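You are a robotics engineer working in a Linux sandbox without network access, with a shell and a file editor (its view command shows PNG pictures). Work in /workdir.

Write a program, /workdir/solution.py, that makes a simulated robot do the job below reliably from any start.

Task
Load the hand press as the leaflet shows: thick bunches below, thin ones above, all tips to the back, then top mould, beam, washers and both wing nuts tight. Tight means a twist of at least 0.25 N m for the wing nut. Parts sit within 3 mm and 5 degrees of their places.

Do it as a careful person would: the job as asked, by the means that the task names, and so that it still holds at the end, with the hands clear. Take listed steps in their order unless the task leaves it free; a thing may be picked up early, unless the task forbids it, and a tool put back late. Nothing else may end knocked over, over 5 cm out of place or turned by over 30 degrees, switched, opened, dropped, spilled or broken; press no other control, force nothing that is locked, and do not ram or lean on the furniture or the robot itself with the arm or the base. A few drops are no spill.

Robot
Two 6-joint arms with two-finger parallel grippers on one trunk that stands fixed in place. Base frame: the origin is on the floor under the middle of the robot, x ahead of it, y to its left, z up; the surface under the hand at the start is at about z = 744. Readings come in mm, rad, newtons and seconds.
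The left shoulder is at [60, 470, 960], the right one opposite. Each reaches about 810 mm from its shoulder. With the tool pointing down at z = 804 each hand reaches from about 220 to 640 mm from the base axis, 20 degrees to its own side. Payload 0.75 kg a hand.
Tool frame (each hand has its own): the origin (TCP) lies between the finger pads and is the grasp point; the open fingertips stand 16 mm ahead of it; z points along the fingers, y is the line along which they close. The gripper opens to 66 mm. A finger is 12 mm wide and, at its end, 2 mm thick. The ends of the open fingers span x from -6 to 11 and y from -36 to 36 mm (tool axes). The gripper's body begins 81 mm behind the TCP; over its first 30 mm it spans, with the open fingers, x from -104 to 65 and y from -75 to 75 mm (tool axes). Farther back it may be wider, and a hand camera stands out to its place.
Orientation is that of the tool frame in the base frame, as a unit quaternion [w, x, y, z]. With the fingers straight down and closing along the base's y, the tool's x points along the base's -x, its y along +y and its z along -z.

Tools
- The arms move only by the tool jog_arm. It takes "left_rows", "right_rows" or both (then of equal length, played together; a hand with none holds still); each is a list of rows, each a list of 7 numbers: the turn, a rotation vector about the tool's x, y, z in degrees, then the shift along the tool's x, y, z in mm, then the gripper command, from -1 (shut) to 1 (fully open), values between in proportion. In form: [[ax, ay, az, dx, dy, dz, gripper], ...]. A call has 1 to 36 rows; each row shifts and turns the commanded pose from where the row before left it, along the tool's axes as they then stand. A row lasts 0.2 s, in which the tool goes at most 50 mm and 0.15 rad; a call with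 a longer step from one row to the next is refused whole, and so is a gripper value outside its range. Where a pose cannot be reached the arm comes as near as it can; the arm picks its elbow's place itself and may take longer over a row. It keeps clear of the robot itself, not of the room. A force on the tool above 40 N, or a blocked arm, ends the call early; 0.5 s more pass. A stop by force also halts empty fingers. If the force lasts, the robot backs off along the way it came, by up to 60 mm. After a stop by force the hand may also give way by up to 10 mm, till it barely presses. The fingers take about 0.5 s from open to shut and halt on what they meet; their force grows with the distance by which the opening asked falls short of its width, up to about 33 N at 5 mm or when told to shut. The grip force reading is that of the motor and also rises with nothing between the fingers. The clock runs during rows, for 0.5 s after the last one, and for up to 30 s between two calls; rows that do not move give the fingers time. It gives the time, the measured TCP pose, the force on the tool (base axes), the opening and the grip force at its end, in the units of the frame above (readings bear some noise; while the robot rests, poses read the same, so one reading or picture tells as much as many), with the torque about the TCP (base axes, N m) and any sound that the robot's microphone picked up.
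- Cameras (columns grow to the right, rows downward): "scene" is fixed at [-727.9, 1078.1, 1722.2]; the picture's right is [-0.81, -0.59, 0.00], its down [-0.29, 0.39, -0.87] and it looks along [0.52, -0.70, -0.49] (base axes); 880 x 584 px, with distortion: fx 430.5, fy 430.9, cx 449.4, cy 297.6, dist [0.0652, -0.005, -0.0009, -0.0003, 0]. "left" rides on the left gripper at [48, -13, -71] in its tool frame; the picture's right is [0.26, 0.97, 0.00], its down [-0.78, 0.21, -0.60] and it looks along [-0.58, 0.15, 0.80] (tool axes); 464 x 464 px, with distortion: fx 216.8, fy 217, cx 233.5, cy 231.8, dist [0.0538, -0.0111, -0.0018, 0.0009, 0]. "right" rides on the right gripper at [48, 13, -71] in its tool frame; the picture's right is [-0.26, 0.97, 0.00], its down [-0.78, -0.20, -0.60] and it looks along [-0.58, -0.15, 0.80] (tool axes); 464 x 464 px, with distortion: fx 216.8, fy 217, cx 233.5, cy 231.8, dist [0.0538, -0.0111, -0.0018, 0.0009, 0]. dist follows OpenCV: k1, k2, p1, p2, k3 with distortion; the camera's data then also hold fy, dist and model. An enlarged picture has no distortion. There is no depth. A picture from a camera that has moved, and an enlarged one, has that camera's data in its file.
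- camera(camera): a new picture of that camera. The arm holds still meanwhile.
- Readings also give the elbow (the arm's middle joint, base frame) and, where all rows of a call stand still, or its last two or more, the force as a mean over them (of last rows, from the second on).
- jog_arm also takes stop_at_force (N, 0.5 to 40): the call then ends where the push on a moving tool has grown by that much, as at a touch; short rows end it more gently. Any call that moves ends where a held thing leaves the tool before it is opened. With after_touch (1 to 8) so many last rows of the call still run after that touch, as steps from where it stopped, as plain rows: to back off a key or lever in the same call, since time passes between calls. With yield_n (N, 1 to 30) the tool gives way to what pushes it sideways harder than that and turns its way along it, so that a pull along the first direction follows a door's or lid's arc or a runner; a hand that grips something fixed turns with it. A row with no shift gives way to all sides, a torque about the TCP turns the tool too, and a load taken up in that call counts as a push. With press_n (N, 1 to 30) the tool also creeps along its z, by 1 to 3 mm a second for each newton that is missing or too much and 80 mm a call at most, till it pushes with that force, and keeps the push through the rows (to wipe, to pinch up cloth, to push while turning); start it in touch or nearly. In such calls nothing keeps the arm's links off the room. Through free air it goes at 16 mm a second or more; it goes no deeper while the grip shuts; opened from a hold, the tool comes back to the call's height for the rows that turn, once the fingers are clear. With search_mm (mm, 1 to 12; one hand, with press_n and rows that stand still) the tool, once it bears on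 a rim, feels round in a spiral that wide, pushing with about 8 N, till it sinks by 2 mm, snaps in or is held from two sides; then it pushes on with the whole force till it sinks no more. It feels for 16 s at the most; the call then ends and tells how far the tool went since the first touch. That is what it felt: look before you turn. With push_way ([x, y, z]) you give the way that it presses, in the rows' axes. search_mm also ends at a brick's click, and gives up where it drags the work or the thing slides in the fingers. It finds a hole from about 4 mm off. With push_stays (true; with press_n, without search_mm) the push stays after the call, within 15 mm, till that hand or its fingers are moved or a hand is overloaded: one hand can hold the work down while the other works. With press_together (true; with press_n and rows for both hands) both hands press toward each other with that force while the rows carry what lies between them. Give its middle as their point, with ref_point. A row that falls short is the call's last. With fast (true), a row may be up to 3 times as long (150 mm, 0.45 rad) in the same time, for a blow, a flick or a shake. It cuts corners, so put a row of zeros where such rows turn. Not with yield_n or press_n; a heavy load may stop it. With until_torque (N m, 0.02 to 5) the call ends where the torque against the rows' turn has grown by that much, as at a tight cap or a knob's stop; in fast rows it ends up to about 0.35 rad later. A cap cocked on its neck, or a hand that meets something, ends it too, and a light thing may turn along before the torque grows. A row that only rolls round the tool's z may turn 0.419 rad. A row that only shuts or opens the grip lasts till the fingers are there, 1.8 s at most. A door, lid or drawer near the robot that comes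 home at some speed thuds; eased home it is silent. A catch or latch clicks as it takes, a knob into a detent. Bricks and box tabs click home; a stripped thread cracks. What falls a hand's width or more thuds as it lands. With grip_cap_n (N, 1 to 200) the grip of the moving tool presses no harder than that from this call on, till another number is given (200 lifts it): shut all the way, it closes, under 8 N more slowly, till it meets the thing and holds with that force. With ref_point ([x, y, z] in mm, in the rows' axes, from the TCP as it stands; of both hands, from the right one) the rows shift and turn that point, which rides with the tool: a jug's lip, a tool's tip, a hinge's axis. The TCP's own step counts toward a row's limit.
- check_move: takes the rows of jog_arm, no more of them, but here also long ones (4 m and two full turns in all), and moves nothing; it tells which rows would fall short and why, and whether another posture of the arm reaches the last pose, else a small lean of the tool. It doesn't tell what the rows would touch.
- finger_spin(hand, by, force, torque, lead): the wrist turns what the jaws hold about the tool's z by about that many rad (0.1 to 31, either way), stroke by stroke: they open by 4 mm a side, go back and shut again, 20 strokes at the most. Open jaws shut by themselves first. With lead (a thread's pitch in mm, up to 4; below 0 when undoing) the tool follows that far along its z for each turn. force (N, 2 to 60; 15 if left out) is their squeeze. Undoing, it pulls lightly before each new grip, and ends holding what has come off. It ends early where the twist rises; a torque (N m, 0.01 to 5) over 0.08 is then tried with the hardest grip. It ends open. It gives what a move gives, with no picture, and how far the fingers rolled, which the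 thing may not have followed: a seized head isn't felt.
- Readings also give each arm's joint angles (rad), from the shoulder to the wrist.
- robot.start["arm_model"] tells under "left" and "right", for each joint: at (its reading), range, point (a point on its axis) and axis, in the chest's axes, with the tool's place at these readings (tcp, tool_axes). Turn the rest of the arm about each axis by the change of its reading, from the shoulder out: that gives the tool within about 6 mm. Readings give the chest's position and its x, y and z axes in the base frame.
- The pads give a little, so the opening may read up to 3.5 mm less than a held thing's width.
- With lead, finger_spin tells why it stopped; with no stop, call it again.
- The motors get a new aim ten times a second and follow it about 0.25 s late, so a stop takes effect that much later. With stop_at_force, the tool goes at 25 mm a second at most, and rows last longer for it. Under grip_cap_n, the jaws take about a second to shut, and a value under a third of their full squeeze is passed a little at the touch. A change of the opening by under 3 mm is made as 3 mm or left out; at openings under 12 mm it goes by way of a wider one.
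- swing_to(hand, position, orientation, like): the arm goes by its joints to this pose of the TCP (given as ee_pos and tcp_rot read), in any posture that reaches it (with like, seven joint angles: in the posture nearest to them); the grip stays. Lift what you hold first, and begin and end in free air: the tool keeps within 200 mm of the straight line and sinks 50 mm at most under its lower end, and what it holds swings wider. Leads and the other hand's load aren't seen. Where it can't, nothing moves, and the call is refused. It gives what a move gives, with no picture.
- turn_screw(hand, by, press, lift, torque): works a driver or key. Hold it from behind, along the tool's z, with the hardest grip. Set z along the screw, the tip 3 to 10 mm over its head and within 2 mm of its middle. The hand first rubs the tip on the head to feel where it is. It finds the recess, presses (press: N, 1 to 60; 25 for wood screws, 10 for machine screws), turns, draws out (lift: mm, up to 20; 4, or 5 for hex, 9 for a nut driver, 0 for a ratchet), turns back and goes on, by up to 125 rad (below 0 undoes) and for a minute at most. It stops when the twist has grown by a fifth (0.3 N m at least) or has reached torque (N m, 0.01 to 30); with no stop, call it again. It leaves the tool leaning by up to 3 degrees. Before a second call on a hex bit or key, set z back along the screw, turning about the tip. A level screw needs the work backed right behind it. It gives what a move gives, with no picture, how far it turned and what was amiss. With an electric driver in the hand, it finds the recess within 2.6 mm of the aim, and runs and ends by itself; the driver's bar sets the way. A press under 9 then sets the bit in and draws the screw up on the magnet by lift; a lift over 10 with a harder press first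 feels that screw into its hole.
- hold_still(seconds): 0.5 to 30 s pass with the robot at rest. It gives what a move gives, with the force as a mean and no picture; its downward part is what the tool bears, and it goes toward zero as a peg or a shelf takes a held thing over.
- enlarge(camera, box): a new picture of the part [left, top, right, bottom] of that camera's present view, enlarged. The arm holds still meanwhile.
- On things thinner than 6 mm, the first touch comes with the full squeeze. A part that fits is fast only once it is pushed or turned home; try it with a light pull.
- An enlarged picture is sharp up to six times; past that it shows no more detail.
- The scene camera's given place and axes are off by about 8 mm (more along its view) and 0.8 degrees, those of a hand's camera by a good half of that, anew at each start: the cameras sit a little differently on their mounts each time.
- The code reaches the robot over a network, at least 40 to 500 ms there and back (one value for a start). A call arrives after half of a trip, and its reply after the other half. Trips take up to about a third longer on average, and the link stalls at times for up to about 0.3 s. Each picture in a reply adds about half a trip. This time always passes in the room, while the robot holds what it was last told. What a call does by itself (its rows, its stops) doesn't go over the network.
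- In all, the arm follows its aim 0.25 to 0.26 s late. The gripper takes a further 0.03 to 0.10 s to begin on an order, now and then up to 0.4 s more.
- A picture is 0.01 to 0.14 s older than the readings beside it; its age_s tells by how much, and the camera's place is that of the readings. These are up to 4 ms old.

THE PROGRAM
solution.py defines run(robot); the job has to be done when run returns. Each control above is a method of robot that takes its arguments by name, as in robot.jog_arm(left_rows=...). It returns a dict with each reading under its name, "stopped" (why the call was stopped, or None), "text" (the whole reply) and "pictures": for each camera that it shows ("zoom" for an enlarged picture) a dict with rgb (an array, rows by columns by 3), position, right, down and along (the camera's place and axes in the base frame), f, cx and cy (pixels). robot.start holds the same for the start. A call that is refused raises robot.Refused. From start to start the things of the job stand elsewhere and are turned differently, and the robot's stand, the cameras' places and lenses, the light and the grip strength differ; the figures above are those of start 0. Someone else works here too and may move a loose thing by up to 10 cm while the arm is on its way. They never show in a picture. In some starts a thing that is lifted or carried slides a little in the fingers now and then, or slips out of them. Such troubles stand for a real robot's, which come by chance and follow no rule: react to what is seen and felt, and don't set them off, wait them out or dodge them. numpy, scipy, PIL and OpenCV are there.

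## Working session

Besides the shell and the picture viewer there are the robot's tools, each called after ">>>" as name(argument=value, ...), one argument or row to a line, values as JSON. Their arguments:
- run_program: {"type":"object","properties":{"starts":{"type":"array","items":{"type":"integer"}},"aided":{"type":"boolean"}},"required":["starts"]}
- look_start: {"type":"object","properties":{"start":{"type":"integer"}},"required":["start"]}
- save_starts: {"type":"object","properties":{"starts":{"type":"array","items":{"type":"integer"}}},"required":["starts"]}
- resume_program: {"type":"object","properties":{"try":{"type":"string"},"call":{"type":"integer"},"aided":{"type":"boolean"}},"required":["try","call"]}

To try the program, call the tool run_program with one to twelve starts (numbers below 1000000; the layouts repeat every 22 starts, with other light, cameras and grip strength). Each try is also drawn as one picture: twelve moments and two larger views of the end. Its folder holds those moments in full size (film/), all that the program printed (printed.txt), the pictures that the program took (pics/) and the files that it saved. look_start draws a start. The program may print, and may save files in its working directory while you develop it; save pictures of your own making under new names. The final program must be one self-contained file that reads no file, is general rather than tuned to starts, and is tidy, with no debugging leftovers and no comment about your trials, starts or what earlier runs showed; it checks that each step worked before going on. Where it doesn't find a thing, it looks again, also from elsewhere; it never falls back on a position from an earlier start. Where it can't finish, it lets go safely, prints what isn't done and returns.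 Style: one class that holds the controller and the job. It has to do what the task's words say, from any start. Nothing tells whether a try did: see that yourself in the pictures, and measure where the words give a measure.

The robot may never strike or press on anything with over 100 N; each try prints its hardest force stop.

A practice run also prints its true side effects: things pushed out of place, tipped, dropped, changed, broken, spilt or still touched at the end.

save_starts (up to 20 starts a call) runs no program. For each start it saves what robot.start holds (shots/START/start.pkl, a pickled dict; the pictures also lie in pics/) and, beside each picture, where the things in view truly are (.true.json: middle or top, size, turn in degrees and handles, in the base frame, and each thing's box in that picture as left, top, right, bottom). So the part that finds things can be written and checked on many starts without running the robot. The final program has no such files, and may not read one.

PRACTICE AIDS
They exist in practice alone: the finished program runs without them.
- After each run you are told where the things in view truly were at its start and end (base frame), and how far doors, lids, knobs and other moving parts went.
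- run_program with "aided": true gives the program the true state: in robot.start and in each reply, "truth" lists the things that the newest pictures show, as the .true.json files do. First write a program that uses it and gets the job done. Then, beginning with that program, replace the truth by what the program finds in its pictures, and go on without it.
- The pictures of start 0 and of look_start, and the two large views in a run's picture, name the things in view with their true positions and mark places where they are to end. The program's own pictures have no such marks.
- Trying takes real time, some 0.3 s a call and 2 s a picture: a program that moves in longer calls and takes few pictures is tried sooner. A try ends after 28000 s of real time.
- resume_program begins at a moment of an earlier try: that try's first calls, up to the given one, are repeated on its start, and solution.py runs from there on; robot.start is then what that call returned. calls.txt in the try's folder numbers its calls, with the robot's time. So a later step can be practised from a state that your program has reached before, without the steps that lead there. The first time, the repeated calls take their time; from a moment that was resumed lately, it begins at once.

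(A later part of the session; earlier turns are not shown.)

View /tmp/m.png

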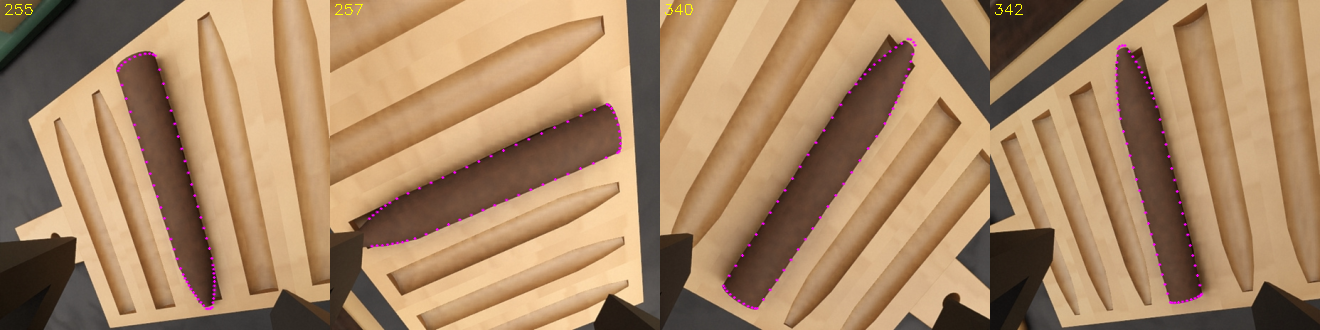

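```bash
cd /workdir/dev && wc -l parts/* && cat parts/00_head* parts/05_util* parts/07_shapes* parts/10_arm*
```

```text
    85 parts/00_head.py
   144 parts/05_util.py
   219 parts/07_shapes.py
   266 parts/10_arm.py
    91 parts/20_view.py
   120 parts/30_calib.py
   137 parts/40_fit.py
   140 parts/45_find.py
   150 parts/50_plan.py
    54 parts/60_survey.py
   119 parts/70_grasp.py
   214 parts/75_handle.py
   141 parts/80_screw.py
   110 parts/90_job.py
  1990 total
"""Loads a cigar hand press with two camera-guided arms.

Lengths are in mm and angles in rad. A pose is a 4 x 4 matrix in the base frame.
"""
from itertools import islice, product
from types import SimpleNamespace as Record

import cv2
import numpy as np
from scipy.linalg import block_diag
from scipy.sparse import coo_matrix
from scipy.sparse.csgraph import connected_components, dijkstra
from scipy.spatial import ConvexHull
from scipy.spatial.transform import Rotation

HANDS = ("left", "right")
SIDE = {"left": 1, "right": -1}
OTHER = {"left": "right", "right": "left"}
X, Y, Z = np.eye(3)
DOWN = np.diag([-1.0, 1.0, -1.0])

# The arm: link lengths, and each joint's stiffness, sag per mm of lever, and friction band.
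JOINTS = [0, 1, 3, 4, 5, 6]
UPPER_ARM = np.array([59.55, 0.0, 300.0])
FOREARM = 300.0
WRIST = 199.744
STIFFNESS = 1e3 * np.array([43, 265, 227, 78, 37, 10.4])
SAG = 1e-5 * np.array([0, 4.3, 3.1, 9, 2.7, 0])
SLACK = 1e-3 * np.array([1.8, 2.0, 6.8, 1.7, 2.7, 1.7])
SPARE = np.array([0.03, 0.004, 0.03, 0.03, 0.02, 0.03])
ARM_WEIGHT = 15.0
SHOULDER_TORQUE = 10900.0
OPEN = 66.0
PICTURE = 464

# What is calibrated for each arm, with its likely size: joint offsets (6), the camera's shift
# and turn on its mount (6), and the shift and tilt of the arm's base (5).
ARM_SPREAD = np.array([0.02, 0.01, 0.01, 0.06, 0.03, 0.05] + [4.0] * 3 + [0.008] * 3
                      + [4.0] * 3 + [0.005] * 2)
VIEW_SPREAD = np.array([0.3] * 3 + [0.001] * 3)
RANGE_SPREAD = 0.012

ROUGH = (6, 6, 8, 0.005, 0.005, 0.03)
THREADED = (1, 1, 5, 0.025, 0.025, 0.006)

# The press and its parts, in their own axes: x from rod to rod, y to the back, z up from the foot.
LAYERS = ("middle mould", "press", "top mould", "beam")
FLAT = (*LAYERS, "leaflet", "board", "rack")
BUNCHES = ("thick bunch", "thin bunch")
SMALL = {"thin bunch": 6, "thick bunch": 6, "washer": 2, "wing nut": 2}
HOVER = 36.0
REGRASP = 14.0
CRAMP = 4.5
BITE = 2.0
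BENCH = (625, 316)
REACH = ((120, -760), (900, 800))
HUBS = ((380, 0), (430, 330), (330, -80))
PATIENCE = 6
TOLERANCE = 3.0
USUAL_TABLE = 740.0
ROD_X = (-131.0, 131.0)
ROD_TOP = 131.0
ROD_STEP = 104.0
RODS = np.array([(x, 0, z) for x in ROD_X for z in np.arange(ROD_TOP - 5, 30, -6)])
NUT_SEAT = 118.5
TIGHT = 0.95
LEAD = 1.5 / (2 * np.pi)
RIB_X = (-85.0, 0.0, 85.0)
GROOVE_X = 35.0 * (np.arange(6) - 2.5)

# The leaflet's steps: what goes in, at which places along the press, and at what height.
STEPS = [("thick bunch", GROOVE_X, 35.5), ("middle mould", [0], 36), ("thin bunch", GROOVE_X, 61.5),
         ("top mould", [0], 62), ("beam", [0], 96), ("washer", ROD_X, 116), ("wing nut", ROD_X, 127.5)]

# Where the left hand looks round from; the right hand mirrors it. Place, heading, lean and roll.
SURVEY = [(430, 170, 1000, -25, 40, 165), (400, 200, 985, -30, 15, 95), (330, 330, 1000, -20, 0, 20),
          (380, 470, 985, 0, 15, -70), (480, 520, 1000, 0, 36, -165), (620, 450, 975, -10, 55, -150),
          (470, 330, 975, -70, 65, -160), (330, 380, 990, 40, 50, -120), (330, 400, 1000, -20, 30, 135),
          (540, 330, 1000, -10, 50, 160)]

# Forces and torques, a row each, that shake a part over the step below the rods' threads.
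SHAKE = (np.sin(np.outer(np.linspace(0, 2 * np.pi, 36), (3, 2, 0, 0, 0, 4))) * (4, 4, 0, 0, 0, 350)
         - (0, 0, 3, 0, 0, 0))

PARKED = np.array([-0.1, -0.3, 2.0, 0, 1.3, 0])

def rot_x(a):
    c, s = np.cos(a), np.sin(a)
    return np.array([[1, 0, 0], [0, c, -s], [0, s, c]])


def rot_y(a):
    c, s = np.cos(a), np.sin(a)
    return np.array([[c, 0, s], [0, 1, 0], [-s, 0, c]])


def rot_z(a):
    c, s = np.cos(a), np.sin(a)
    return np.array([[c, -s, 0], [s, c, 0], [0, 0, 1]])


def rot(vector):
    """The rotation matrix of a rotation vector."""
    return cv2.Rodrigues(np.array(vector, float))[0]


def rotvec(matrix):
    return Rotation.from_matrix(matrix[:3, :3]).as_rotvec()


def frame(position=(0, 0, 0), rotation=np.eye(3)):
    pose = np.eye(4)
    pose[:3, :3] = rotation
    pose[:3, 3] = position
    return pose


def inverse(pose):
    return frame(-pose[:3, 3] @ pose[:3, :3], pose[:3, :3].T)


def apply(pose, points):
    return np.asarray(points, float) @ pose[:3, :3].T + pose[:3, 3]


def moved(pose, shift=(0, 0, 0), turn=(0, 0, 0)):
    """The pose shifted, and turned about its own origin, both in base axes."""
    return frame(pose[:3, 3] + shift, rot(turn) @ pose[:3, :3])


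def gap(start, goal):
    """The shift and the turn that `moved` needs to get from one pose to another."""
    return np.r_[goal[:3, 3] - start[:3, 3], rotvec(goal[:3, :3] @ start[:3, :3].T)]


def blend(start, goal, share):
    step = gap(start, goal) * share
    return moved(start, step[:3], step[3:])


def norm(vectors):
    return np.linalg.norm(vectors, axis=-1)


def unit(vectors):
    vectors = np.asarray(vectors, float)
    return vectors / (norm(vectors)[..., None] + 1e-12)


def skew(vectors):
    """The cross-product matrix of each vector."""
    return np.cross(np.eye(3), np.asarray(vectors)[..., None, :])


def lever(arm):
    """Carries a small shift and turn about one point over to a point that lies `arm` from it."""
    return np.block([[np.eye(3), -skew(arm)], [np.zeros((3, 3)), np.eye(3)]])


def leeway(spread, pose=np.eye(4)):
    """The likely shifts and turns of something, given along a pose's axes, as columns in base axes."""
    return block_diag(pose[:3, :3], pose[:3, :3]) * spread


def wrap(angle, period=2 * np.pi):
    return (angle + period / 2) % period - period / 2


def heading(vector):
    return np.arctan2(vector[1], vector[0])


def level(pose, height):
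    """The pose set flat at a height."""
    return frame([*pose[:2, 3], height], rot_z(heading(pose[:3, 0])))


def slanted(tools, angle):
    """Poses of the tool, turned about the upright through its fingertips."""
    turned = frame(rotation=rot_z(angle)) @ tools
    turned[..., 3] += (tools - turned) @ (0, 0, 8, 1)
    return turned


def leading(flags):
    """How many flags are set before the first that is not."""
    return int(np.argmin([*flags, False]))


def smooth(path):
    """Which steps of a joint path are within reach and free of jumps."""
    return np.abs(np.diff(path, axis=0)).max(1) < 0.5


def totals(index, values, count=None):
    """The sum of the values that share each index."""
    sums = np.zeros((count or index.max() + 1, *values.shape[1:]))
    np.add.at(sums, index, values)
    return sums


def grid(low, high, step, height):
    """Places on a level, with x along the columns and y along the rows."""
    xs, ys = (np.arange(low[k], high[k], step, dtype=float) for k in (0, 1))
    return np.stack(np.broadcast_arrays(xs, ys[:, None], height), -1)


def sample(image, pixels, mode=cv2.INTER_LINEAR):
    return cv2.remap(image, np.asarray(pixels, np.float32), None, mode)


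def tone(colours):
    return np.log(np.add(colours, 8, dtype=np.float32))


def alike(tones, shape):
    """How near, from 0 to 1, tones are to a shape's colour. Hue counts more than warmth or brightness."""
    odds = (tones - tone(shape.colour)) @ np.array([[-16, 32, -16], [6, 0, -6], [0, 4, 0]]).T
    return np.exp(-np.sum(odds ** 2, -1) / (10 if shape.matt else 25))


def pointing(bearing, lean, roll):
    """The tool pointing down, leaned out towards a bearing, and rolled about itself."""
    return rot_z(bearing) @ rot_y(-lean) @ DOWN @ rot_z(roll)



LOOKS = np.array([frame(rotation=pointing(*np.radians([bearing, lean, roll]))) for lean in range(0, 61, 15)
                  for bearing in range(0, 360 if lean else 1, 30) for roll in range(0, 360, 30)])

# A thing's edges are samples, each a row of: point, tangent, the wall that hangs from the edge,
# and a radius (for the outline of a round body, whose point lies on its axis).

def polygon(corners, height, wall, spacing=10.0):
    """The edges of a level face. Counter-clockwise for a solid, clockwise for a hollow."""
    corners, rows = np.array(corners, float), []
    for a, b in zip(corners, np.roll(corners, -1, 0)):
        count = max(1, int(norm(b - a) / spacing))
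        rows += [[*(a + (b - a) * (k + 1) / (count + 1)), height, *unit(b - a), 0, 0, 0, -wall, 0]
                 for k in range(count)]
    return np.array(rows)


def rectangle(x, half_x, half_y, height, wall):
    return polygon([[x - half_x, -half_y], [x + half_x, -half_y], [x + half_x, half_y],
                    [x - half_x, half_y]], height, wall)


def circle(x, radius, height, wall, count=12):
    """The rim of a level disc or, with a negative radius, of a hole."""
    return np.array([[x + abs(radius) * np.cos(a), radius * np.sin(a), height, -np.sin(a),
                      np.sign(radius) * np.cos(a), 0, 0, 0, -wall, 0]
                     for a in np.arange(count) * 2 * np.pi / count])


def flanks(x, heights, radii):
    """Both outlines of an upright round body."""
    radii = np.broadcast_to(radii, len(heights))
    return np.array([[x, 0, z, 0, 0, side, 0, 0, 0, r] for z, r in zip(heights, radii)
                     for side in (1, -1)])


def eared_board(ear, height):
    half = np.array([[-111, -75], [111, -75], [111, -20], [ear, -20], [ear, 20], [111, 20]])
    return polygon([*half, *-half], height, height)


def holes(height):
    return np.vstack([circle(x, -5.5, height, height) for x in ROD_X])


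def grooves(half, height):
    return np.vstack([polygon([[x - half, -66], [x - half, 43], [x - 0.86 * half, 52], [x - 3, 66],
                               [x + 3, 66], [x + 0.86 * half, 52], [x + half, 43], [x + half, -66]],
                              height, 12) for x in GROOVE_X])


def wings():
    """The outlines of both faces of a wing nut's wings."""
    upright = rot_x(np.pi / 2)
    right, left = np.array(WING), np.array(WING[::-1]) * [-1, 1]
    face = np.vstack([polygon(corners, 1.75, 3.5, 2.5) for corners in (right, left)])
    face = face[np.abs(face[:, 0]) > 11]
    return np.vstack([face @ block_diag(*[turn.T] * 3, 1) for turn in (upright, rot_z(np.pi) @ upright)])


def solid(corners, planes=None):
    """A convex solid: its corners, the planes of its faces, and the box round it."""
    corners = np.array(corners, float)
    if planes is None:
        planes = np.unique(ConvexHull(corners).equations.round(5), axis=0)
    return Record(corners=corners, planes=planes, bounds=np.concatenate([corners.min(0), -corners.max(0)]))


def placed(solids, pose):
    back = inverse(pose)
    return [solid(apply(pose, s.corners), s.planes @ back) for s in solids]


def distance(body, points):
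    """How far points lie outside a solid; a little less than that near its edges."""
    return (body.planes[:, :3] @ np.atleast_2d(points).T + body.planes[:, 3:]).max(0)


def block(low, high):
    return solid(list(product(*zip(low, high))))


def box(x, half_x, half_y, top):
    return block((x - half_x, -half_y, 0), (x + half_x, half_y, top))


def lathe(x, profile, count=12):
    """An upright round solid, from its heights and radii."""
    return solid([[x + r * np.cos(a), r * np.sin(a), z] for z, r in profile
                  for a in np.arange(count) * 2 * np.pi / count])


def skin(solids, spacing):
    """Points that cover the faces of some solids."""
    points = []
    for body in solids:
        points.append(body.corners)
        for triangle in body.corners[ConvexHull(body.corners).simplices]:
            count = int(2 * norm(np.ptp(triangle, axis=0)) / spacing) + 1
            shares = [(i, j, count - i - j) for i in range(count + 1) for j in range(count + 1 - i)]
            points.append(np.array(shares) @ triangle / count)
    points = np.vstack(points)
    return points[np.unique(points // spacing, axis=0, return_index=True)[1]]


# The gripper in the tool's frame: the finger on the +y side when shut, and the body behind it.
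FINGER = solid([[x, y, z] for z, xs, ys in [(16, (-1, 10), (0, 2.5)), (-52, (-25, 25), (7, 28)),
                                            (-75, (-25, 24), (9, 31))] for x in xs for y in ys])
PALM = [block((-22, -75, -112), (22, 75, -78)), block((-104, -22, -135), (-22, 22, -88)),
        block((22, -28, -112), (65, 28, -78)), block((-35, -38, -235), (35, 38, -112))]
FINGER_SKIN = np.vstack([skin([FINGER], 9), *(p for p in skin([FINGER], 3) if p[2] > 2)])
PALM_SKIN = np.vstack([skin(PALM[:3], 14), skin(PALM[3:], 30)])
PAD = np.array([(x, 0, 16 - back) for back in np.arange(0, 45, 0.5) for x in np.arange(-15, 20, 0.5)
                if -1 - 0.3 * back <= x <= 10 + 0.2 * back])
FOREARM_SOLID = block((-40, -40, -40), (40, 40, FOREARM))
PLATFORM = block((-200, -612, 745), (172, 612, 848))


def pinches(yaws, low, face, width, wide, place=(0, 0), cost=0.0, sink=0.0, most=63, step=7, rest=np.eye(4), firm=True):
    """Holds at every lean, as poses of the tool in a thing's frame.

    The fingers close across `place`, along y turned by each yaw, from `wide` to `width`. They
    reach down to the height `low` and touch the thing between the two heights of `face`. Their
    last `sink` mm go into a hollow or press on the ground. All this is for the thing at `rest`.
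    """
    holds = []
    for lean in np.radians(np.arange(-most, most + 1, step)):
        turn = rot_y(-lean) @ DOWN
        pad = PAD @ turn.T
        rise = low - pad[:, 2].min()
        touch = pad[(pad[:, 2] + rise >= face[0]) & (pad[:, 2] + rise <= face[1])]
        holds += [Record(pose=inverse(rest) @ frame((*place, 0), rot_z(yaw)) @ frame((-touch[:, 0].mean(), 0, rise), turn),
                         width=width, wide=wide, sink=sink, cost=cost + lean ** 2, firm=firm) for yaw in np.radians(yaws)]
    return holds


def turns(axis, degrees):
    return [frame(rotation=rot(axis * angle)) for angle in np.radians(degrees)]


def shape(edges, solids, spacing=9.0, holds=(), twins=(np.eye(4),), loose=(4, 4, 1, 0.005, 0.005, 0.02), drop=0, matt=False, holes=(), tilts=(0,), slide=(3, 0.7, 2, 0.02, 0.1, 0.02), **more):
    """A kind of thing. `twins` are the turns that leave it looking the same."""
    holds = [hold for hold in holds
             if min(distance(body, apply(hold.pose, PALM_SKIN)).min() for body in solids) > 5]
    points = skin(solids, spacing)
    return Record(edges=np.vstack(edges), solids=solids, skin=points, middle=(points.min(0) + points.max(0)) / 2, holds=holds,
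                  size=norm(np.ptp(points, axis=0)) / 2, loose=loose, twins=np.array(twins), drop=drop, matt=matt, tilts=tilts, slide=slide, holes=np.outer(holes, X), **more)


def bunch(radius, colour, tint):
    """A bunch about its middle, with its tip towards +y."""
    heights, laid = np.r_[-60:38:6, 40:64:2.5], rot_x(-np.pi / 2)
< truncated lines 395-447 >
...[0], -3, (-1, 2), 29, 40, sink=4, most=49), twins=turns(Z, np.arange(0, 360, 10)), slide=(2, 0.5, 2, 0.02, 0.3, 0.02), holes=[0], weight=0.1, squeeze=200,
        matt=True, lies_on=(*LAYERS, "rack", "board"), colour=(222, 216, 212), tint=(-3, -3, 7), spot=(15, 15), rests=[frame(), frame(8 * Z)], loose=(4, 4, 3, 0.03, 0.03, 0.001)),
    "wing nut": shape(
        [wings(), circle(0, 8.5, 12, 12, 20), circle(0, -5, 12, 12, 16), circle(0, -10.5, 0, -12, 20),
         circle(0, 5, 0, -12, 16), flanks(0, [2, 4, 6, 8, 10], [10.2, 9.8, 9.5, 9.2, 8.8])],
        [lathe(0, [(0, 10.5), (12, 8.5)], 16),
         *(solid([[side * x, y, z] for x, z in WING for y in (-2, 2)]) for side in (1, -1))], 4,
        holds=pinches([0], 2.5, (2, 12), 20, 34) + pinches([90], 11, (14.5, 20), 50, 62, cost=15, firm=False)
        + [hold for dip in (0, -5, 5) for hold in pinches(
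            (90, -90), -2 - abs(dip), (1 - abs(dip), 5), 50, 62, (0, -4), 20 + abs(dip), 5, 49,
            rest=frame(rotation=rot_y(dip / 25)) @ LYING, firm=False)],
        twins=turns(Z, (0, 180)), holes=[0], weight=0.3, squeeze=200, lies_on=(*LAYERS, "rack", "board"), colour=(122, 96, 52), tint=(-4, 9, -5), spot=(10, 27),
        rests=[turn @ rest for turn in turns(Z, (68, 90, 112, -79, -101)) for rest in (
            frame(), frame(rotation=rot_x(0.45)), frame(rotation=rot_y(0.35)), LYING)],
        tilts=(0, 0.45, 1.93), loose=(4, 4, 4, 0.2, 0.2, 0.15)),
    "thick bunch": bunch(10.0, (102, 75, 55), (5, -5, 0)),
    "thin bunch": bunch(8.0, (173, 133, 77), (0, 3.5, -3.5)),
}

class Trouble(Exception):
    """A step did not work."""


class Thing:
    """Something on the table. `screens` are the solids that may hide it from a camera."""

    def __init__(self, kind, pose):
        self.kind, self.shape, self.pose = kind, SHAPES[kind], pose
        self.screens, self.matt, self.done = [], self.shape.matt, False

    @property
    def middle(self):
        return apply(self.pose, self.shape.middle)


class PressLoader:
    """The controller for both arms and the job of loading the press."""

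    def __init__(self, robot):
        self.robot = robot
        self.reading = dict(robot.start)
        self.arms = {}
        for hand in HANDS:
            model = robot.start["arm_model"][hand]
            shoulder = np.round(np.add(model["point"][1], robot.start["chest position"]))
            arm = Record(shoulder=shoulder, limits=np.array(model["range"])[JOINTS] + np.outer(SPARE, (1, -1)),
                         error=np.zeros(len(ARM_SPREAD)), load=0.0,
                         grip=OPEN, held=None)
            self.arms[hand] = arm
            arm.q = self.read_joints(hand)
            tool = self.chain(hand, arm.q)[0]
            arm.command = frame(tool[:3, 3] + 9 * Z, DOWN)
            camera = self.stated_pose(robot.start["pictures"][hand])
            arm.mount = inverse(tool) @ camera
            arm.lens = self.optics(robot.start["pictures"][hand])
            side = SIDE[hand]
            arm.survey = [self.solve(hand, frame((x, y * side, z), pointing(*np.radians([bearing * side, lean, roll * side]))))
                          for x, y, z, bearing, lean, roll in SURVEY]
        self.table = USUAL_TABLE
        self.things = []

    # ------------------------------------------------------------------ kinematics

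    def chain(self, hand, q):
        """The tool's pose as the motors see it, and a point and the axis of each joint."""
        sign, shoulder = -SIDE[hand], self.arms[hand].shoulder
        waist = rot_z(sign * q[0])
        elbow = shoulder + waist @ rot_y(q[1]) @ UPPER_ARM
        forearm = waist @ rot_y(q[1] + q[2]) @ rot_z(sign * q[3])
        wrist = elbow + FOREARM * forearm[:, 2]
        tool = forearm @ rot_y(q[4]) @ rot_z(sign * q[5])
        points = np.array([shoulder, shoulder, elbow, wrist, wrist, wrist])
        axes = np.array([sign * Z, waist[:, 1], waist[:, 1], sign * forearm[:, 2], forearm[:, 1],
                         sign * tool[:, 2]])
        return frame(wrist + WRIST * tool[:, 2], tool), points, axes

    def base_error(self, hand, error):
        shoulder, tilt = self.arms[hand].shoulder, rot([error[15], error[16], 0])
        return frame(shoulder + error[12:15] - tilt @ shoulder, tilt)

    def tool_at(self, hand, q, error=None):
        """Where the tool truly is at these joint readings."""
        error = self.arms[hand].error if error is None else error
        return self.base_error(hand, error) @ self.chain(hand, q + error[:6])[0]

    def tool(self, hand):
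        return self.tool_at(hand, self.arms[hand].q)

    def mount(self, hand, error=None):
        """The hand camera's true pose in the tool's frame."""
        error = self.arms[hand].error if error is None else error
        return moved(self.arms[hand].mount, error[6:9], error[9:12])

    def solve_all(self, hand, poses, flex):
        """The joint readings that truly put the tool at each pose, or NaN where it is out of reach.

        The sign of `flex` says which way the wrist is to be bent.
        """
        arm, sign, flex = self.arms[hand], -SIDE[hand], np.sign(flex)
        poses = inverse(self.base_error(hand, arm.error)) @ poses
        wrist = poses[:, :3, 3] - WRIST * poses[:, :3, 2] - arm.shoulder
        upper, crank = norm(UPPER_ARM), np.arctan2(UPPER_ARM[0], UPPER_ARM[2])
        cosine = np.clip((norm(wrist) ** 2 - upper ** 2 - FOREARM ** 2) / (2 * upper * FOREARM), -1, 1)
        bend, waist = np.arccos(cosine), heading(wrist.T)
        lean = (np.arctan2(norm(wrist[:, :2]), wrist[:, 2])
                - np.arctan2(FOREARM * np.sin(bend), upper + FOREARM * cosine))
        m = Rotation.from_euler("zy", -np.c_[waist, lean + bend]).as_matrix() @ poses[:, :3, :3]
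        q = np.c_[sign * waist, lean - crank, bend + crank, sign * heading(flex * m[:, :, 2].T),
                  flex * np.arccos(np.clip(m[:, 2, 2], -1, 1)),
                  sign * np.arctan2(flex * m[:, 2, 1], -flex * m[:, 2, 0])] - arm.error[:6]
        within = np.all((q > arm.limits[:, 0]) & (q < arm.limits[:, 1]), 1)
        q[~within | (np.abs(cosine) > 0.997) | (flex * q[:, 4] < 0.15)] = np.nan
        return q

    def solve(self, hand, pose, flex=1):
        q = self.solve_all(hand, pose[None], flex)[0]
        return None if np.isnan(q[0]) else q

    def read_joints(self, hand):
        """The joint angles, sharpened by the finer readings of the tool's and the elbow's places."""
        q = np.array(self.reading[hand + "_joint angles"])[JOINTS]
        pose, points, axes = self.chain(hand, q)
        turn = Rotation.from_quat(np.roll(self.reading[hand + "_tcp_rot"], -1)).as_matrix()
        elbow = np.cross(axes, points[2] - points).T * [1, 1, 0, 0, 0, 0]
        slopes = np.vstack([np.cross(axes, pose[:3, 3] - points).T, axes.T, elbow, np.eye(6)])
        misses = np.r_[gap(pose, frame(self.reading[hand + "_ee_pos"], turn)),
                       self.reading[hand + "_elbow"] - points[2], np.zeros(6)]
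        noise = np.repeat([0.05, 0.0007, 0.05, 0.0006, 0.0006], 3)
        return q + np.linalg.lstsq(slopes / noise[:, None], misses / noise, rcond=None)[0]

    # ------------------------------------------------------------------ motion

    def call(self, name, **arguments):
        try:
            reply = getattr(self.robot, name)(**arguments)
        except self.robot.Refused as refusal:
            raise Trouble(str(refusal)) from refusal
        if "left_ee_pos" in reply:
            self.reading = reply
            for hand, arm in self.arms.items():
                arm.q = self.read_joints(hand)
                if arm.held:
                    arm.held.pose = self.tool(hand) @ arm.hold
        return reply

    def opening(self, hand):
        return self.reading[hand + "_opening"]

    def row(self, hand, pose):
        """The jog row that takes a hand's commanded pose to this one."""
        arm = self.arms[hand]
        step = inverse(arm.command) @ pose
        turn, shift = np.degrees(rotvec(step)).round(1), step[:3, 3].round(1)
        arm.command = arm.command @ frame(shift, rot(np.radians(turn)))
        return np.r_[turn, shift, 2 * arm.grip / OPEN - 1].tolist()

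    def drive(self, aims, **options):
        """Plays joint aims on one or both hands, a row each unless that is too far."""
        poses = [[self.arms[hand].command for hand in aims]]
        for joints in zip(*aims.values()):
            pairs = [(last, self.chain(hand, q)[0]) for last, hand, q in zip(poses[-1], aims, joints)]
            count = 1 + int(np.max(norm([gap(*pair).reshape(2, 3) for pair in pairs]) / (48, 0.14)))
            poses += [[blend(*pair, (k + 1) / count) for pair in pairs] for k in range(count)]
        for first in range(1, len(poses), 36):
            rows = {hand + "_rows": [self.row(hand, step[k]) for step in poses[first:first + 36]] for k, hand in enumerate(aims)}
            reply = self.call("jog_arm", **rows, **options)
            if reply["stopped"] or "out of reach" in reply["text"]:
                for hand in aims:
                    arm = self.arms[hand]
                    arm.command = self.chain(hand, self.aim(hand, arm.q, 0))[0]
                raise Trouble(reply["stopped"] or "the arm fell short")

    def aim(self, hand, q, way):
        """The aim that brings the joints to q against the arm's weight, its load and its friction."""
        arm = self.arms[hand]
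        tool, points, axes = self.chain(hand, q)
        sag = (SAG * np.cross(axes, apply(tool, -100 * Z) - points)[:, 2]
               + arm.load / STIFFNESS * np.cross(axes, tool[:3, 3] - points)[:, 2])
        return q + sag + way * (SLACK + np.abs(sag) * [0, 0.52, 0, 0, 0, 0])

    def follow(self, paths, free=True, rest=0, **options):
        """Follows joint paths. In free air, what is missed at the end corrects later aims."""
        aims, ways = {}, {}
        for hand, path in paths.items():
            path = self.eased(self.arms[hand], path, free) if len(paths) == 1 else path
            ways[hand] = self.friction_ways(self.arms[hand].q, path)
            aims[hand] = [self.aim(hand, q, way) for q, way in zip(path, ways[hand])]
            aims[hand] += aims[hand][-1:] * rest
        self.drive(aims, **options)
        for hand, path in paths.items():
            arm, aim = self.arms[hand], aims[hand][-1]
            if free and np.abs(path[-1] - arm.q).max() < 0.2:
                miss = 0.6 * np.abs(ways[hand][-1]) * np.clip(path[-1] - arm.q, -0.03, 0.03)
                arm.command = arm.command @ inverse(self.chain(hand, aim)[0]) @ self.chain(hand, aim - miss)[0]

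    @staticmethod
    def eased(arm, path, free):
        """A path on which a stretched arm goes slowly and does not move shoulder and elbow against each other.

        Their friction together would read as a force that stops the arm, so the rising one goes first.
        """
        steps = [arm.q]
        for a, b in zip([arm.q, *path], path):
            for q in np.linspace(a, b, 2 + int(abs(b[2] - a[2]) / (0.25 if free and min(a[2], b[2]) > 0.95 + 0.07 * arm.load else 0.05)))[1:]:
                step = (q - steps[-1]) * (0, 1, 1, 0, 0, 0)
                if free and step[1] * step[2] < 0 and q[2] < (0.8 + 0.09 * arm.load if step[2] > 0 else 0.72):
                    steps += [np.where(step > 0, steps[-1], q)] * 2 + [q]
                steps.append(q)
        return steps[1:]

    @staticmethod
    def friction_ways(start, path, width=0.0015):
        """For each step and joint, the side (-1 to 1) from which the joint is being dragged."""
        way, ways = np.zeros(6), []
        for step in np.diff([start, *path], axis=0):
            way = np.clip(way + step / width, -1, 1)
            if step[1:3].any():
                way[1:3] = np.where(step[1:3] != 0, way[1:3], 0.7 * way[2:0:-1])
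            ways.append(way)
        return np.array(ways)

    def joint_line(self, hand, start, goal, count=None):
        """A straight path in joint space, in steps that fit into jog rows."""
        return list(np.linspace(start, goal, (count or self.row_count(hand, start, goal)) + 1)[1:])

    def row_count(self, hand, start, goal):
        poses = [self.chain(hand, q)[0] for q in np.linspace(start, goal, 7)]
        steps = np.array([gap(a, b) for a, b in zip(poses, poses[1:])])
        return int(6 * max(norm(steps[:, :3]).max() / 26, norm(steps[:, 3:]).max() / 0.1)) + 1


    def straight(self, hand, start, goal, step=25.0):
        """A straight path of the tool from joint angles to a pose."""
        begin, path = self.tool_at(hand, start), [start]
        way = gap(begin, goal)
        count = int(max(norm(way[:3]) / step, norm(way[3:]) / 0.08)) + 1
        for share in np.arange(1, count + 1) / count:
            q = self.solve(hand, blend(begin, goal, share), start[4])
                raise Trouble("a pose is out of reach")
            path.append(q)
        return path[1:]

    def persist(self, hand, find_path, **options):
        """Follows a path, and finds it anew after a stop by the joints' friction."""
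        for attempt in range(4):
            path = find_path()
            try:
                return self.follow({hand: path}, **options)
            except Trouble as trouble:
                if attempt == 3 or not self.still_holds(hand):
                    raise trouble

    def still_holds(self, hand):
        arm = self.arms[hand]
        return not arm.held or self.opening(hand) > 0.6 * arm.way.hold.width

    def glide(self, hand, goal, step=25.0, **options):
        self.persist(hand, lambda: self.straight(hand, self.arms[hand].q, goal, step), **options)

    def settle(self, hand, goal, across=1.0, height=1.5, tries=5):
        """Brings the tool to a pose and corrects it till it is that near."""
        held = self.arms[hand].held
        span = 0.7 * held.shape.size if held else 40
        for tried in range(tries + 1):
            miss = gap(self.tool(hand), goal)
            if tried > 1 and norm(miss[:3]) > 13:
                raise Trouble("the hand is held up")
            if tried == tries or max(norm(miss[:2]), norm(miss[3:]) * span) < across and abs(miss[2]) < height:
                return
            self.glide(hand, goal, 12, rest=1)

    def bear(self, hand, wrenches, **options):
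        """Leans on what the tool touches with each force (N) and torque (N mm) in turn, a row each."""
        q = self.arms[hand].q
        tool, points, axes = self.chain(hand, q)
        torques = wrenches @ np.vstack([np.cross(axes, tool[:3, 3] - points).T, axes.T]) / STIFFNESS
        self.drive({hand: [self.aim(hand, q, np.clip(lean / 0.003, -1, 1)) + lean for lean in torques]}, **options)

    def set_grip(self, hand, opening, rows=3, **options):
        self.arms[hand].grip = opening
        still = [0.0] * 6 + [2 * opening / OPEN - 1]
        self.call("jog_arm", **{hand + "_rows": [still] * rows}, **options)
```

```bash
cd /workdir/dev && cat parts/45_find* parts/50_plan*
```

```text
    # ------------------------------------------------------------------ finding things

    def top_view(self, views, places):
        """The colours of a grid of places in the views that are nearest to them."""
        tones, weights = 1e-6 * tone(MAT), 1e-6
        for view in views:
            pixels = self.project(view, places)
            weight = (sample(view.free, pixels, cv2.INTER_NEAREST)
                      * (300 / norm(places - view.pose[:3, 3])) ** 10)[..., None]
            tones, weights = tones + weight * tone(sample(view.rgb, pixels)), weights + weight
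        return np.float32(np.exp(tones / weights) - 8)

    @staticmethod
    def match_patches(shape, places, colours, foot):
        """The pose at which a flat thing's coloured patches best match a top view."""
        step = places[0, 1, 0] - places[0, 0, 0]
        reach = int((np.hypot(*shape.patches[0][1:3]) + 20) / step)
        window = step * grid((-reach,) * 2, (reach + 1,) * 2, 1, 0)[..., :2]
        grey = colours.mean(2, keepdims=True)
        padded = cv2.copyMakeBorder(colours - 0.6 * grey, *[reach] * 4, cv2.BORDER_REPLICATE)
        padded += np.random.default_rng(0).normal(0, 4, padded.shape).astype(np.float32)
        found, upright = [], shape is SHAPES["leaflet"]
        for yaw in np.radians(np.arange(-120, -56, 4) if upright else np.arange(-180, 0, 4)):
            local = window @ rot_z(yaw)[:2, :2]
            model, mask = np.full((*window.shape[:2], 3), MAT, np.float32), np.zeros(window.shape[:2], bool)
            for x, half_x, half_y, colour in shape.patches:
                outside = (np.abs(local - (x, 0)) - (half_x, half_y)).max(2)
                model += np.clip(0.5 - outside / step, 0, 1)[..., None] * (colour - model)
                mask |= outside < 16
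            if upright:
                mask &= local[..., 1] < 0
            model -= 0.6 * model.mean(2, keepdims=True)
            scores = cv2.matchTemplate(padded, model, cv2.TM_CCOEFF_NORMED, mask=mask.astype(np.uint8))
            _, score, _, (column, row) = cv2.minMaxLoc(scores)
            found.append((score, frame([*places[row, column, :2], foot], rot_z(yaw))))
        return max(found, key=lambda f: f[0])[1]

    def ground(self, places, things, margin=0):
        """The height of the table, or of the highest of these things, at each place."""
        heights = np.full(places.shape[:-1], self.table)
        for thing in things:
            flat = inverse(level(thing.pose, 0))
            local = apply(flat, places)[..., :2]
            for body in placed(thing.shape.solids, flat @ thing.pose):
                low, high = body.corners.min(0), body.corners.max(0)
                under = np.all((local > low[:2] - margin) & (local < high[:2] + margin), -1)
                heights[under] = np.maximum(heights[under], high[2])
        return heights

    def grounded(self, shape, pose):
        """The pose, raised out of the table if it has been measured too low."""
        return moved(pose, max(self.table - np.percentile(apply(pose, shape.skin)[:, 2], 5), 0) * Z)

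    def of_kind(self, *kinds):
        return [thing for thing in self.things if thing.kind in kinds]

    def on_bench(self, places, margin=0):
        """Which places lie over the bench to which the press is bolted."""
        return np.all(np.abs(apply(inverse(self.press.pose), places)[..., :2]) + margin < BENCH, -1)

    def bench_grid(self, step, middle=np.zeros(3), span=np.inf):
        """A grid just over the bench, or over its part round a place."""
        corners = apply(self.press.pose, box(0, *BENCH, 1).corners)
        return grid(np.maximum(corners.min(0) - 30, middle - span), np.minimum(corners.max(0) + 30, middle + span),
                    step, self.table + 10)

    def find_flat(self, thing, views, places, foot=0.0):
        """Finds a large flat thing that lies this high over the table. What stands higher is painted out first."""
        others = [other for other in self.of_kind(*FLAT) if other is not thing]
        colours = self.top_view(views, places + foot * Z)
        colours[self.ground(places, others, 4) > self.table + foot + 1] = MAT
        pose = self.match_patches(thing.shape, places, colours, self.table + foot)
        return self.best_fit(thing, [pose], views, leeway(ROUGH), 20)

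    @staticmethod
    def spots(shape, places, colours, open_, count):
        """The level poses at which a top view best shows a blot of a small thing's size and tint."""
        step, (radius, half) = places[0, 1, 0] - places[0, 0, 0], shape.spot
        reach, tint = int((half + 10) / step), tone(colours) @ np.float32(shape.tint)
        window = step * grid((-reach,) * 2, (reach + 1,) * 2, 1, 0)[..., :2]
        yaws, scores = np.radians(np.arange(0, 180, 5 if half > radius else 180)), []
        for yaw in yaws:
            local = window @ rot_z(yaw)[:2, :2]
            outside = norm(np.maximum(np.abs(local) - (0, half - radius), 0)) - radius
            quarters = [np.all(local * signs >= 0, 2) for signs in product((1, -1), repeat=2)]
            parts = [(quarter & (outside < -1), quarter & (outside > 1) & (outside < 8)) for quarter in quarters]
            contrasts = [cv2.filter2D(tint, -1, inner / inner.sum() - ring / ring.sum()) for inner, ring in parts]
            scores.append((np.mean(contrasts, 0) + np.min(contrasts, 0)) / 2)
        best, turn, found = np.max(scores, 0) * open_, yaws[np.argmax(scores, 0)], []
        while len(found) < count and best.max() > 0.15:
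            cell = np.unravel_index(best.argmax(), best.shape)
            pose = frame(places[cell], rot_z(turn[cell]))
            found.append((best[cell], pose))
            best[np.all(np.abs(apply(inverse(pose), places)[..., :2]) < (1.7 * radius, half + 10), 2)] = 0
        return found

    def nearest_views(self, views, place, count=5):
        """The views that show a place largest."""
        showing = [view for view in views
                   if sample(view.free, self.project(view, [[place]]), cv2.INTER_NEAREST).any()]
        return sorted(showing, key=lambda view: norm(view.pose[:3, 3] - place) / view.focal[0])[:count]

    def likeness(self, thing, pose, views):
        """How well, from 0 to 1, the colour that views show at a pose suits a thing."""
        points = apply(pose, 0.8 * thing.shape.skin + 0.2 * thing.shape.middle)
        pixels = [self.project(view, [points]) for view in views]
        colours = [sample(view.rgb, at)[sample(view.free, at) > 0] for view, at in zip(views, pixels)]
        return alike(tone(np.vstack([*colours, MAT])).mean(0), thing.shape)

    def find_small(self, thing, views, places, count):
        """Fits of a small thing to its likeliest spots that no other thing takes up, the best first."""
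        shape, fits, others = thing.shape, [], [other for other in self.things if other is not thing]
        below = [other for other in others if other.kind in shape.lies_on]
        beside = [other for other in others if other not in below]
        places = np.dstack([places[..., :2], self.ground(places, below, -6) + 9])
        colours = self.top_view(views, places)
        open_ = (self.on_bench(places) * (self.ground(places, beside, shape.spot[0] - 4) == self.table)
                 * cv2.dilate(alike(tone(colours), shape), np.ones((9, 9))))
        thing.screens = self.obstacles([thing, *self.of_kind("rack", "board")])
        for score, spot in self.spots(shape, places, colours, open_, count + 12):
            near, heights = self.nearest_views(views, spot[:3, 3]), self.ground(apply(spot, shape.skin), below)
            if not near or sum(fit.worth > min(0.24, 0.25 * score) for fit in fits) >= count:
                continue
            spot = level(spot, np.minimum(heights, np.median(heights) + 12).mean())
            fit = self.best_fit(thing, spot @ shape.rests, near, leeway(shape.loose, spot))
            fit.worth = (score * fit.share * self.likeness(thing, fit.pose, near)
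                         * fit.met / len(shape.edges) / len(near))
            fit.pose = self.grounded(shape, fit.pose)
            fits = self.distinct(thing, sorted([*fits, fit], key=lambda fit: -fit.worth))
        return fits

    def distinct(self, thing, fits):
        """The fits that are neither another known thing nor the same as an earlier fit."""
        taken, kept = [other.middle for other in self.of_kind(*SMALL) if other is not thing], []
        for fit in fits:
            if all(distance(thing.shape.solids[0], apply(inverse(fit.pose), place))[0] > 3 for place in taken):
                taken.append(apply(fit.pose, thing.shape.middle))
                kept.append(fit)
        return kept

    # ------------------------------------------------------------------ keeping clear

    def obstacles(self, skip=()):
        return [body for thing in self.things if thing not in skip
                for body in placed(thing.shape.solids, thing.pose)]

    def surroundings(self, hand):
        """All that an arm has to keep clear of."""
        return self.obstacles([self.arms[hand].held]) + self.arm_solids(OTHER[hand])

    @staticmethod
    def clearance(points, obstacles, enough=40.0):
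        """How near the points come to the obstacles."""
        gaps = ([body.bounds for body in obstacles] - np.r_[points.max(0), -points.min(0)]).max(1)
        for k in np.argsort(gaps):
            if gaps[k] > max(enough, 0):
                break
            enough = min(enough, distance(obstacles[k], points).min())
        return enough

    @staticmethod
    def hand_solids(tool, opening):
        return [*placed([FINGER], tool @ frame(Y * opening / 2)),
                *placed([FINGER], tool @ frame(-Y * opening / 2, np.diag([1, -1, 1]))), *placed(PALM, tool)]

    @staticmethod
    def fingers(opening):
        finger = FINGER_SKIN + Y * opening / 2
        return np.vstack([finger, finger * [1, -1, 1]])

    def arm_solids(self, hand):
        _, points, axes = self.chain(hand, self.arms[hand].q)
        along = unit(points[3] - points[2])
        forearm = frame(points[2], np.column_stack([np.cross(axes[2], along), axes[2], along]))
        return self.hand_solids(self.tool(hand), self.opening(hand)) + placed([FOREARM_SOLID], forearm)

    def arm_room(self, hand, q, opening, obstacles):
        """The free room round an arm. Its bulky parts need more of it than its fingers."""
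        tool = self.tool_at(hand, q)
        read, joints, _ = self.chain(hand, q)
        fingers, palm = apply(tool, self.fingers(opening)), apply(tool, PALM_SKIN)
        rods = apply(inverse(tool) @ self.press.pose, RODS)
        rods[:, 1] = np.abs(rods[:, 1])
        return min(self.clearance(rods - Y * opening / 2, [FINGER]) - 10, self.clearance(rods, PALM) - 11,
                   self.clearance(fingers, obstacles), 3 * (fingers[:, 2].min() - self.table),
                   self.clearance(palm, obstacles) - 4, palm[:, 2].min() - self.table - 4,
                   distance(PLATFORM, apply(read, np.vstack([PALM_SKIN, self.fingers(opening)]))).min() - 8,
                   self.clearance(np.linspace(*joints[2:4], 7), obstacles, 90) - 50,
                   norm(palm[:, :2] - joints[0, :2]).min() - 85)

    def travel_room(self, hand, q, obstacles):
        """The free room round an arm and what it holds."""
        arm = self.arms[hand]
        least = self.arm_room(hand, q, max(arm.grip, self.opening(hand)), obstacles)
        if arm.held:
            load = apply(self.tool_at(hand, q) @ arm.hold, arm.held.shape.skin)
            least = min(least, self.clearance(load, [*obstacles, PLATFORM]), load[:, 2].min() - self.table)
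        return least

    def raised(self, hand, q, rise):
        """Joint angles with the tool that much higher, drawn in where the reach needs it."""
        tool = self.tool_at(hand, q)
        inward = unit((self.arms[hand].shoulder - tool[:3, 3]) * [1, 1, 0])
        for draw in (0, 0.25, 0.5, 1):
            higher = self.solve(hand, moved(tool, rise * (Z + draw * inward)), q[4])
            if higher is not None and np.abs(higher - q).max() < 1.2:
                return higher
        return q

    def exits(self, hand, q):
        """Postures by way of which an arm may leave this one: raised, backed off or drawn in."""
        tool = self.tool_at(hand, q)
        ways = unit(np.array([self.arms[hand].shoulder - tool[:3, 3], -tool[:3, 2], -X]) * [1, 1, 0])
        shifts = [up * Z + back for up in (15, 55, 110, 180) for back in (0 * Z, *(55 * ways), *(130 * ways))]
        exits = self.solve_all(hand, np.array([moved(tool, shift) for shift in shifts]), q[4])
        return exits[np.abs(exits - q).max(1) < 1.6]

    def route(self, hand, goal):
        """A short path through free air to these joint angles, slower where it is tight."""
        start, obstacles = self.arms[hand].q, self.surroundings(hand)
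        ends = [(self.chain(hand, q)[0], self.travel_room(hand, q, obstacles)) for q in (start, goal)]
        folded = [np.r_[q[0], -0.3, bend, q[3:]] for q in np.linspace(start, goal, 3) for bend in (1.2, 1.8)]
        stops = np.vstack([start, goal, self.exits(hand, start), self.exits(hand, goal), folded])

        def spare(q, care):
            tool = self.chain(hand, q)[0]
            return self.travel_room(hand, q, obstacles) - min(25 * care, *(
                min(room - 2, 0.7 * room) + 0.15 * care * norm(gap(end, tool) * np.repeat([1, 50], 3)) for end, room in ends))

        for care in (1, 0.3):
            lengths = 0.1 + norm((stops - stops[:, None]) * (1, 1, 0.7, 0.4, 0.4, 0.3))
            lengths[:, [spare(q, care) < 0 for q in stops]] = np.inf
            while (before := dijkstra(lengths, indices=0, return_predecessors=True)[1])[1] >= 0:
                path, k = [], 1
                while k and all(spare(q, care) >= 0 for q in np.linspace(
                        stops[before[k]], stops[k], 2 * self.row_count(hand, stops[before[k]], stops[k]) + 1)):
                    path, k = self.joint_line(hand, stops[before[k]], stops[k]) + path, before[k]
                if not k:
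                    return [q for a, b in zip([start, *path], path) for q in np.linspace(
                        a, b, 3 if self.travel_room(hand, (a + b) / 2, obstacles) < 20 else 2)[1:]]
                lengths[before[k], k] = np.inf
        raise Trouble("no free way for the arm")

    def travel(self, hand, goal):
        """Takes an arm through free air to these joint angles. If it is stuck, it rises for the next attempt."""
        try:
            self.persist(hand, lambda: self.route(hand, goal), rest=1)
        except Trouble:
            if not self.arms[hand].held:
                self.lift(hand)
            raise

    def lift(self, hand):
        arm = self.arms[hand]
        goal = self.raised(hand, arm.q, HOVER)
        self.persist(hand, lambda: self.joint_line(hand, arm.q, goal), rest=1)

    def nearer_hand(self, place):
        return min(HANDS, key=lambda hand: norm(self.arms[hand].shoulder - place))

    def parked(self, hand):
        return np.abs(self.arms[hand].q - PARKED)[:5].max() < 0.1

    def park(self, hand):
        """Takes an arm out of the other one's way."""
        if not self.parked(hand):
            self.travel(hand, np.r_[PARKED[:5], np.clip(self.arms[hand].q[5], -1.5, 1.5)])

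    def face(self, hand, thing, range_, side=Z, near=None):
        """Turns a hand's camera on a thing, with a free line of sight and as nearly from the given side as it can."""
        arm, obstacles, fars = self.arms[hand], self.surroundings(hand), np.array([1, 1.25, 1.6, 2.1])
        poses = np.vstack([frame(thing.middle) @ LOOKS @ frame((0.24 * far - 48, 0, 71 - far))
                           for far in (range_ + thing.shape.size) * fars])
        q, eyes = self.solve_all(hand, poses, 1), (poses @ self.mount(hand))[:, :3, 3]
        costs = (5 * norm(unit(eyes - thing.middle) - unit(side)) + 3 * np.repeat(fars, len(LOOKS))
                 + 0.3 * self.strain(hand, q) + 0.3 * np.abs(q - (arm.q if near is None else near)).sum(1))
        top = apply(thing.pose, thing.shape.skin[::1 + len(thing.shape.skin) // 30])
        top[:, 2] = top[:, 2].max()
        screens, best, least, arm.grip = [PLATFORM, *self.obstacles([thing])], None, np.inf, OPEN
        for k in np.argsort(costs):
            if not costs[k] < least:
                break
            room = self.travel_room(hand, q[k], obstacles)
            cost = costs[k] + max(30 - room, 0) / 3 + 20 * max(self.hidden(top, eyes[k], screens).mean() - 0.15, 0)
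            if room > 12 and cost < least:
                best, least = q[k], cost
        if best is None:
            raise Trouble(f"no hand can look at the {thing.kind}")
        self.travel(hand, best)
```

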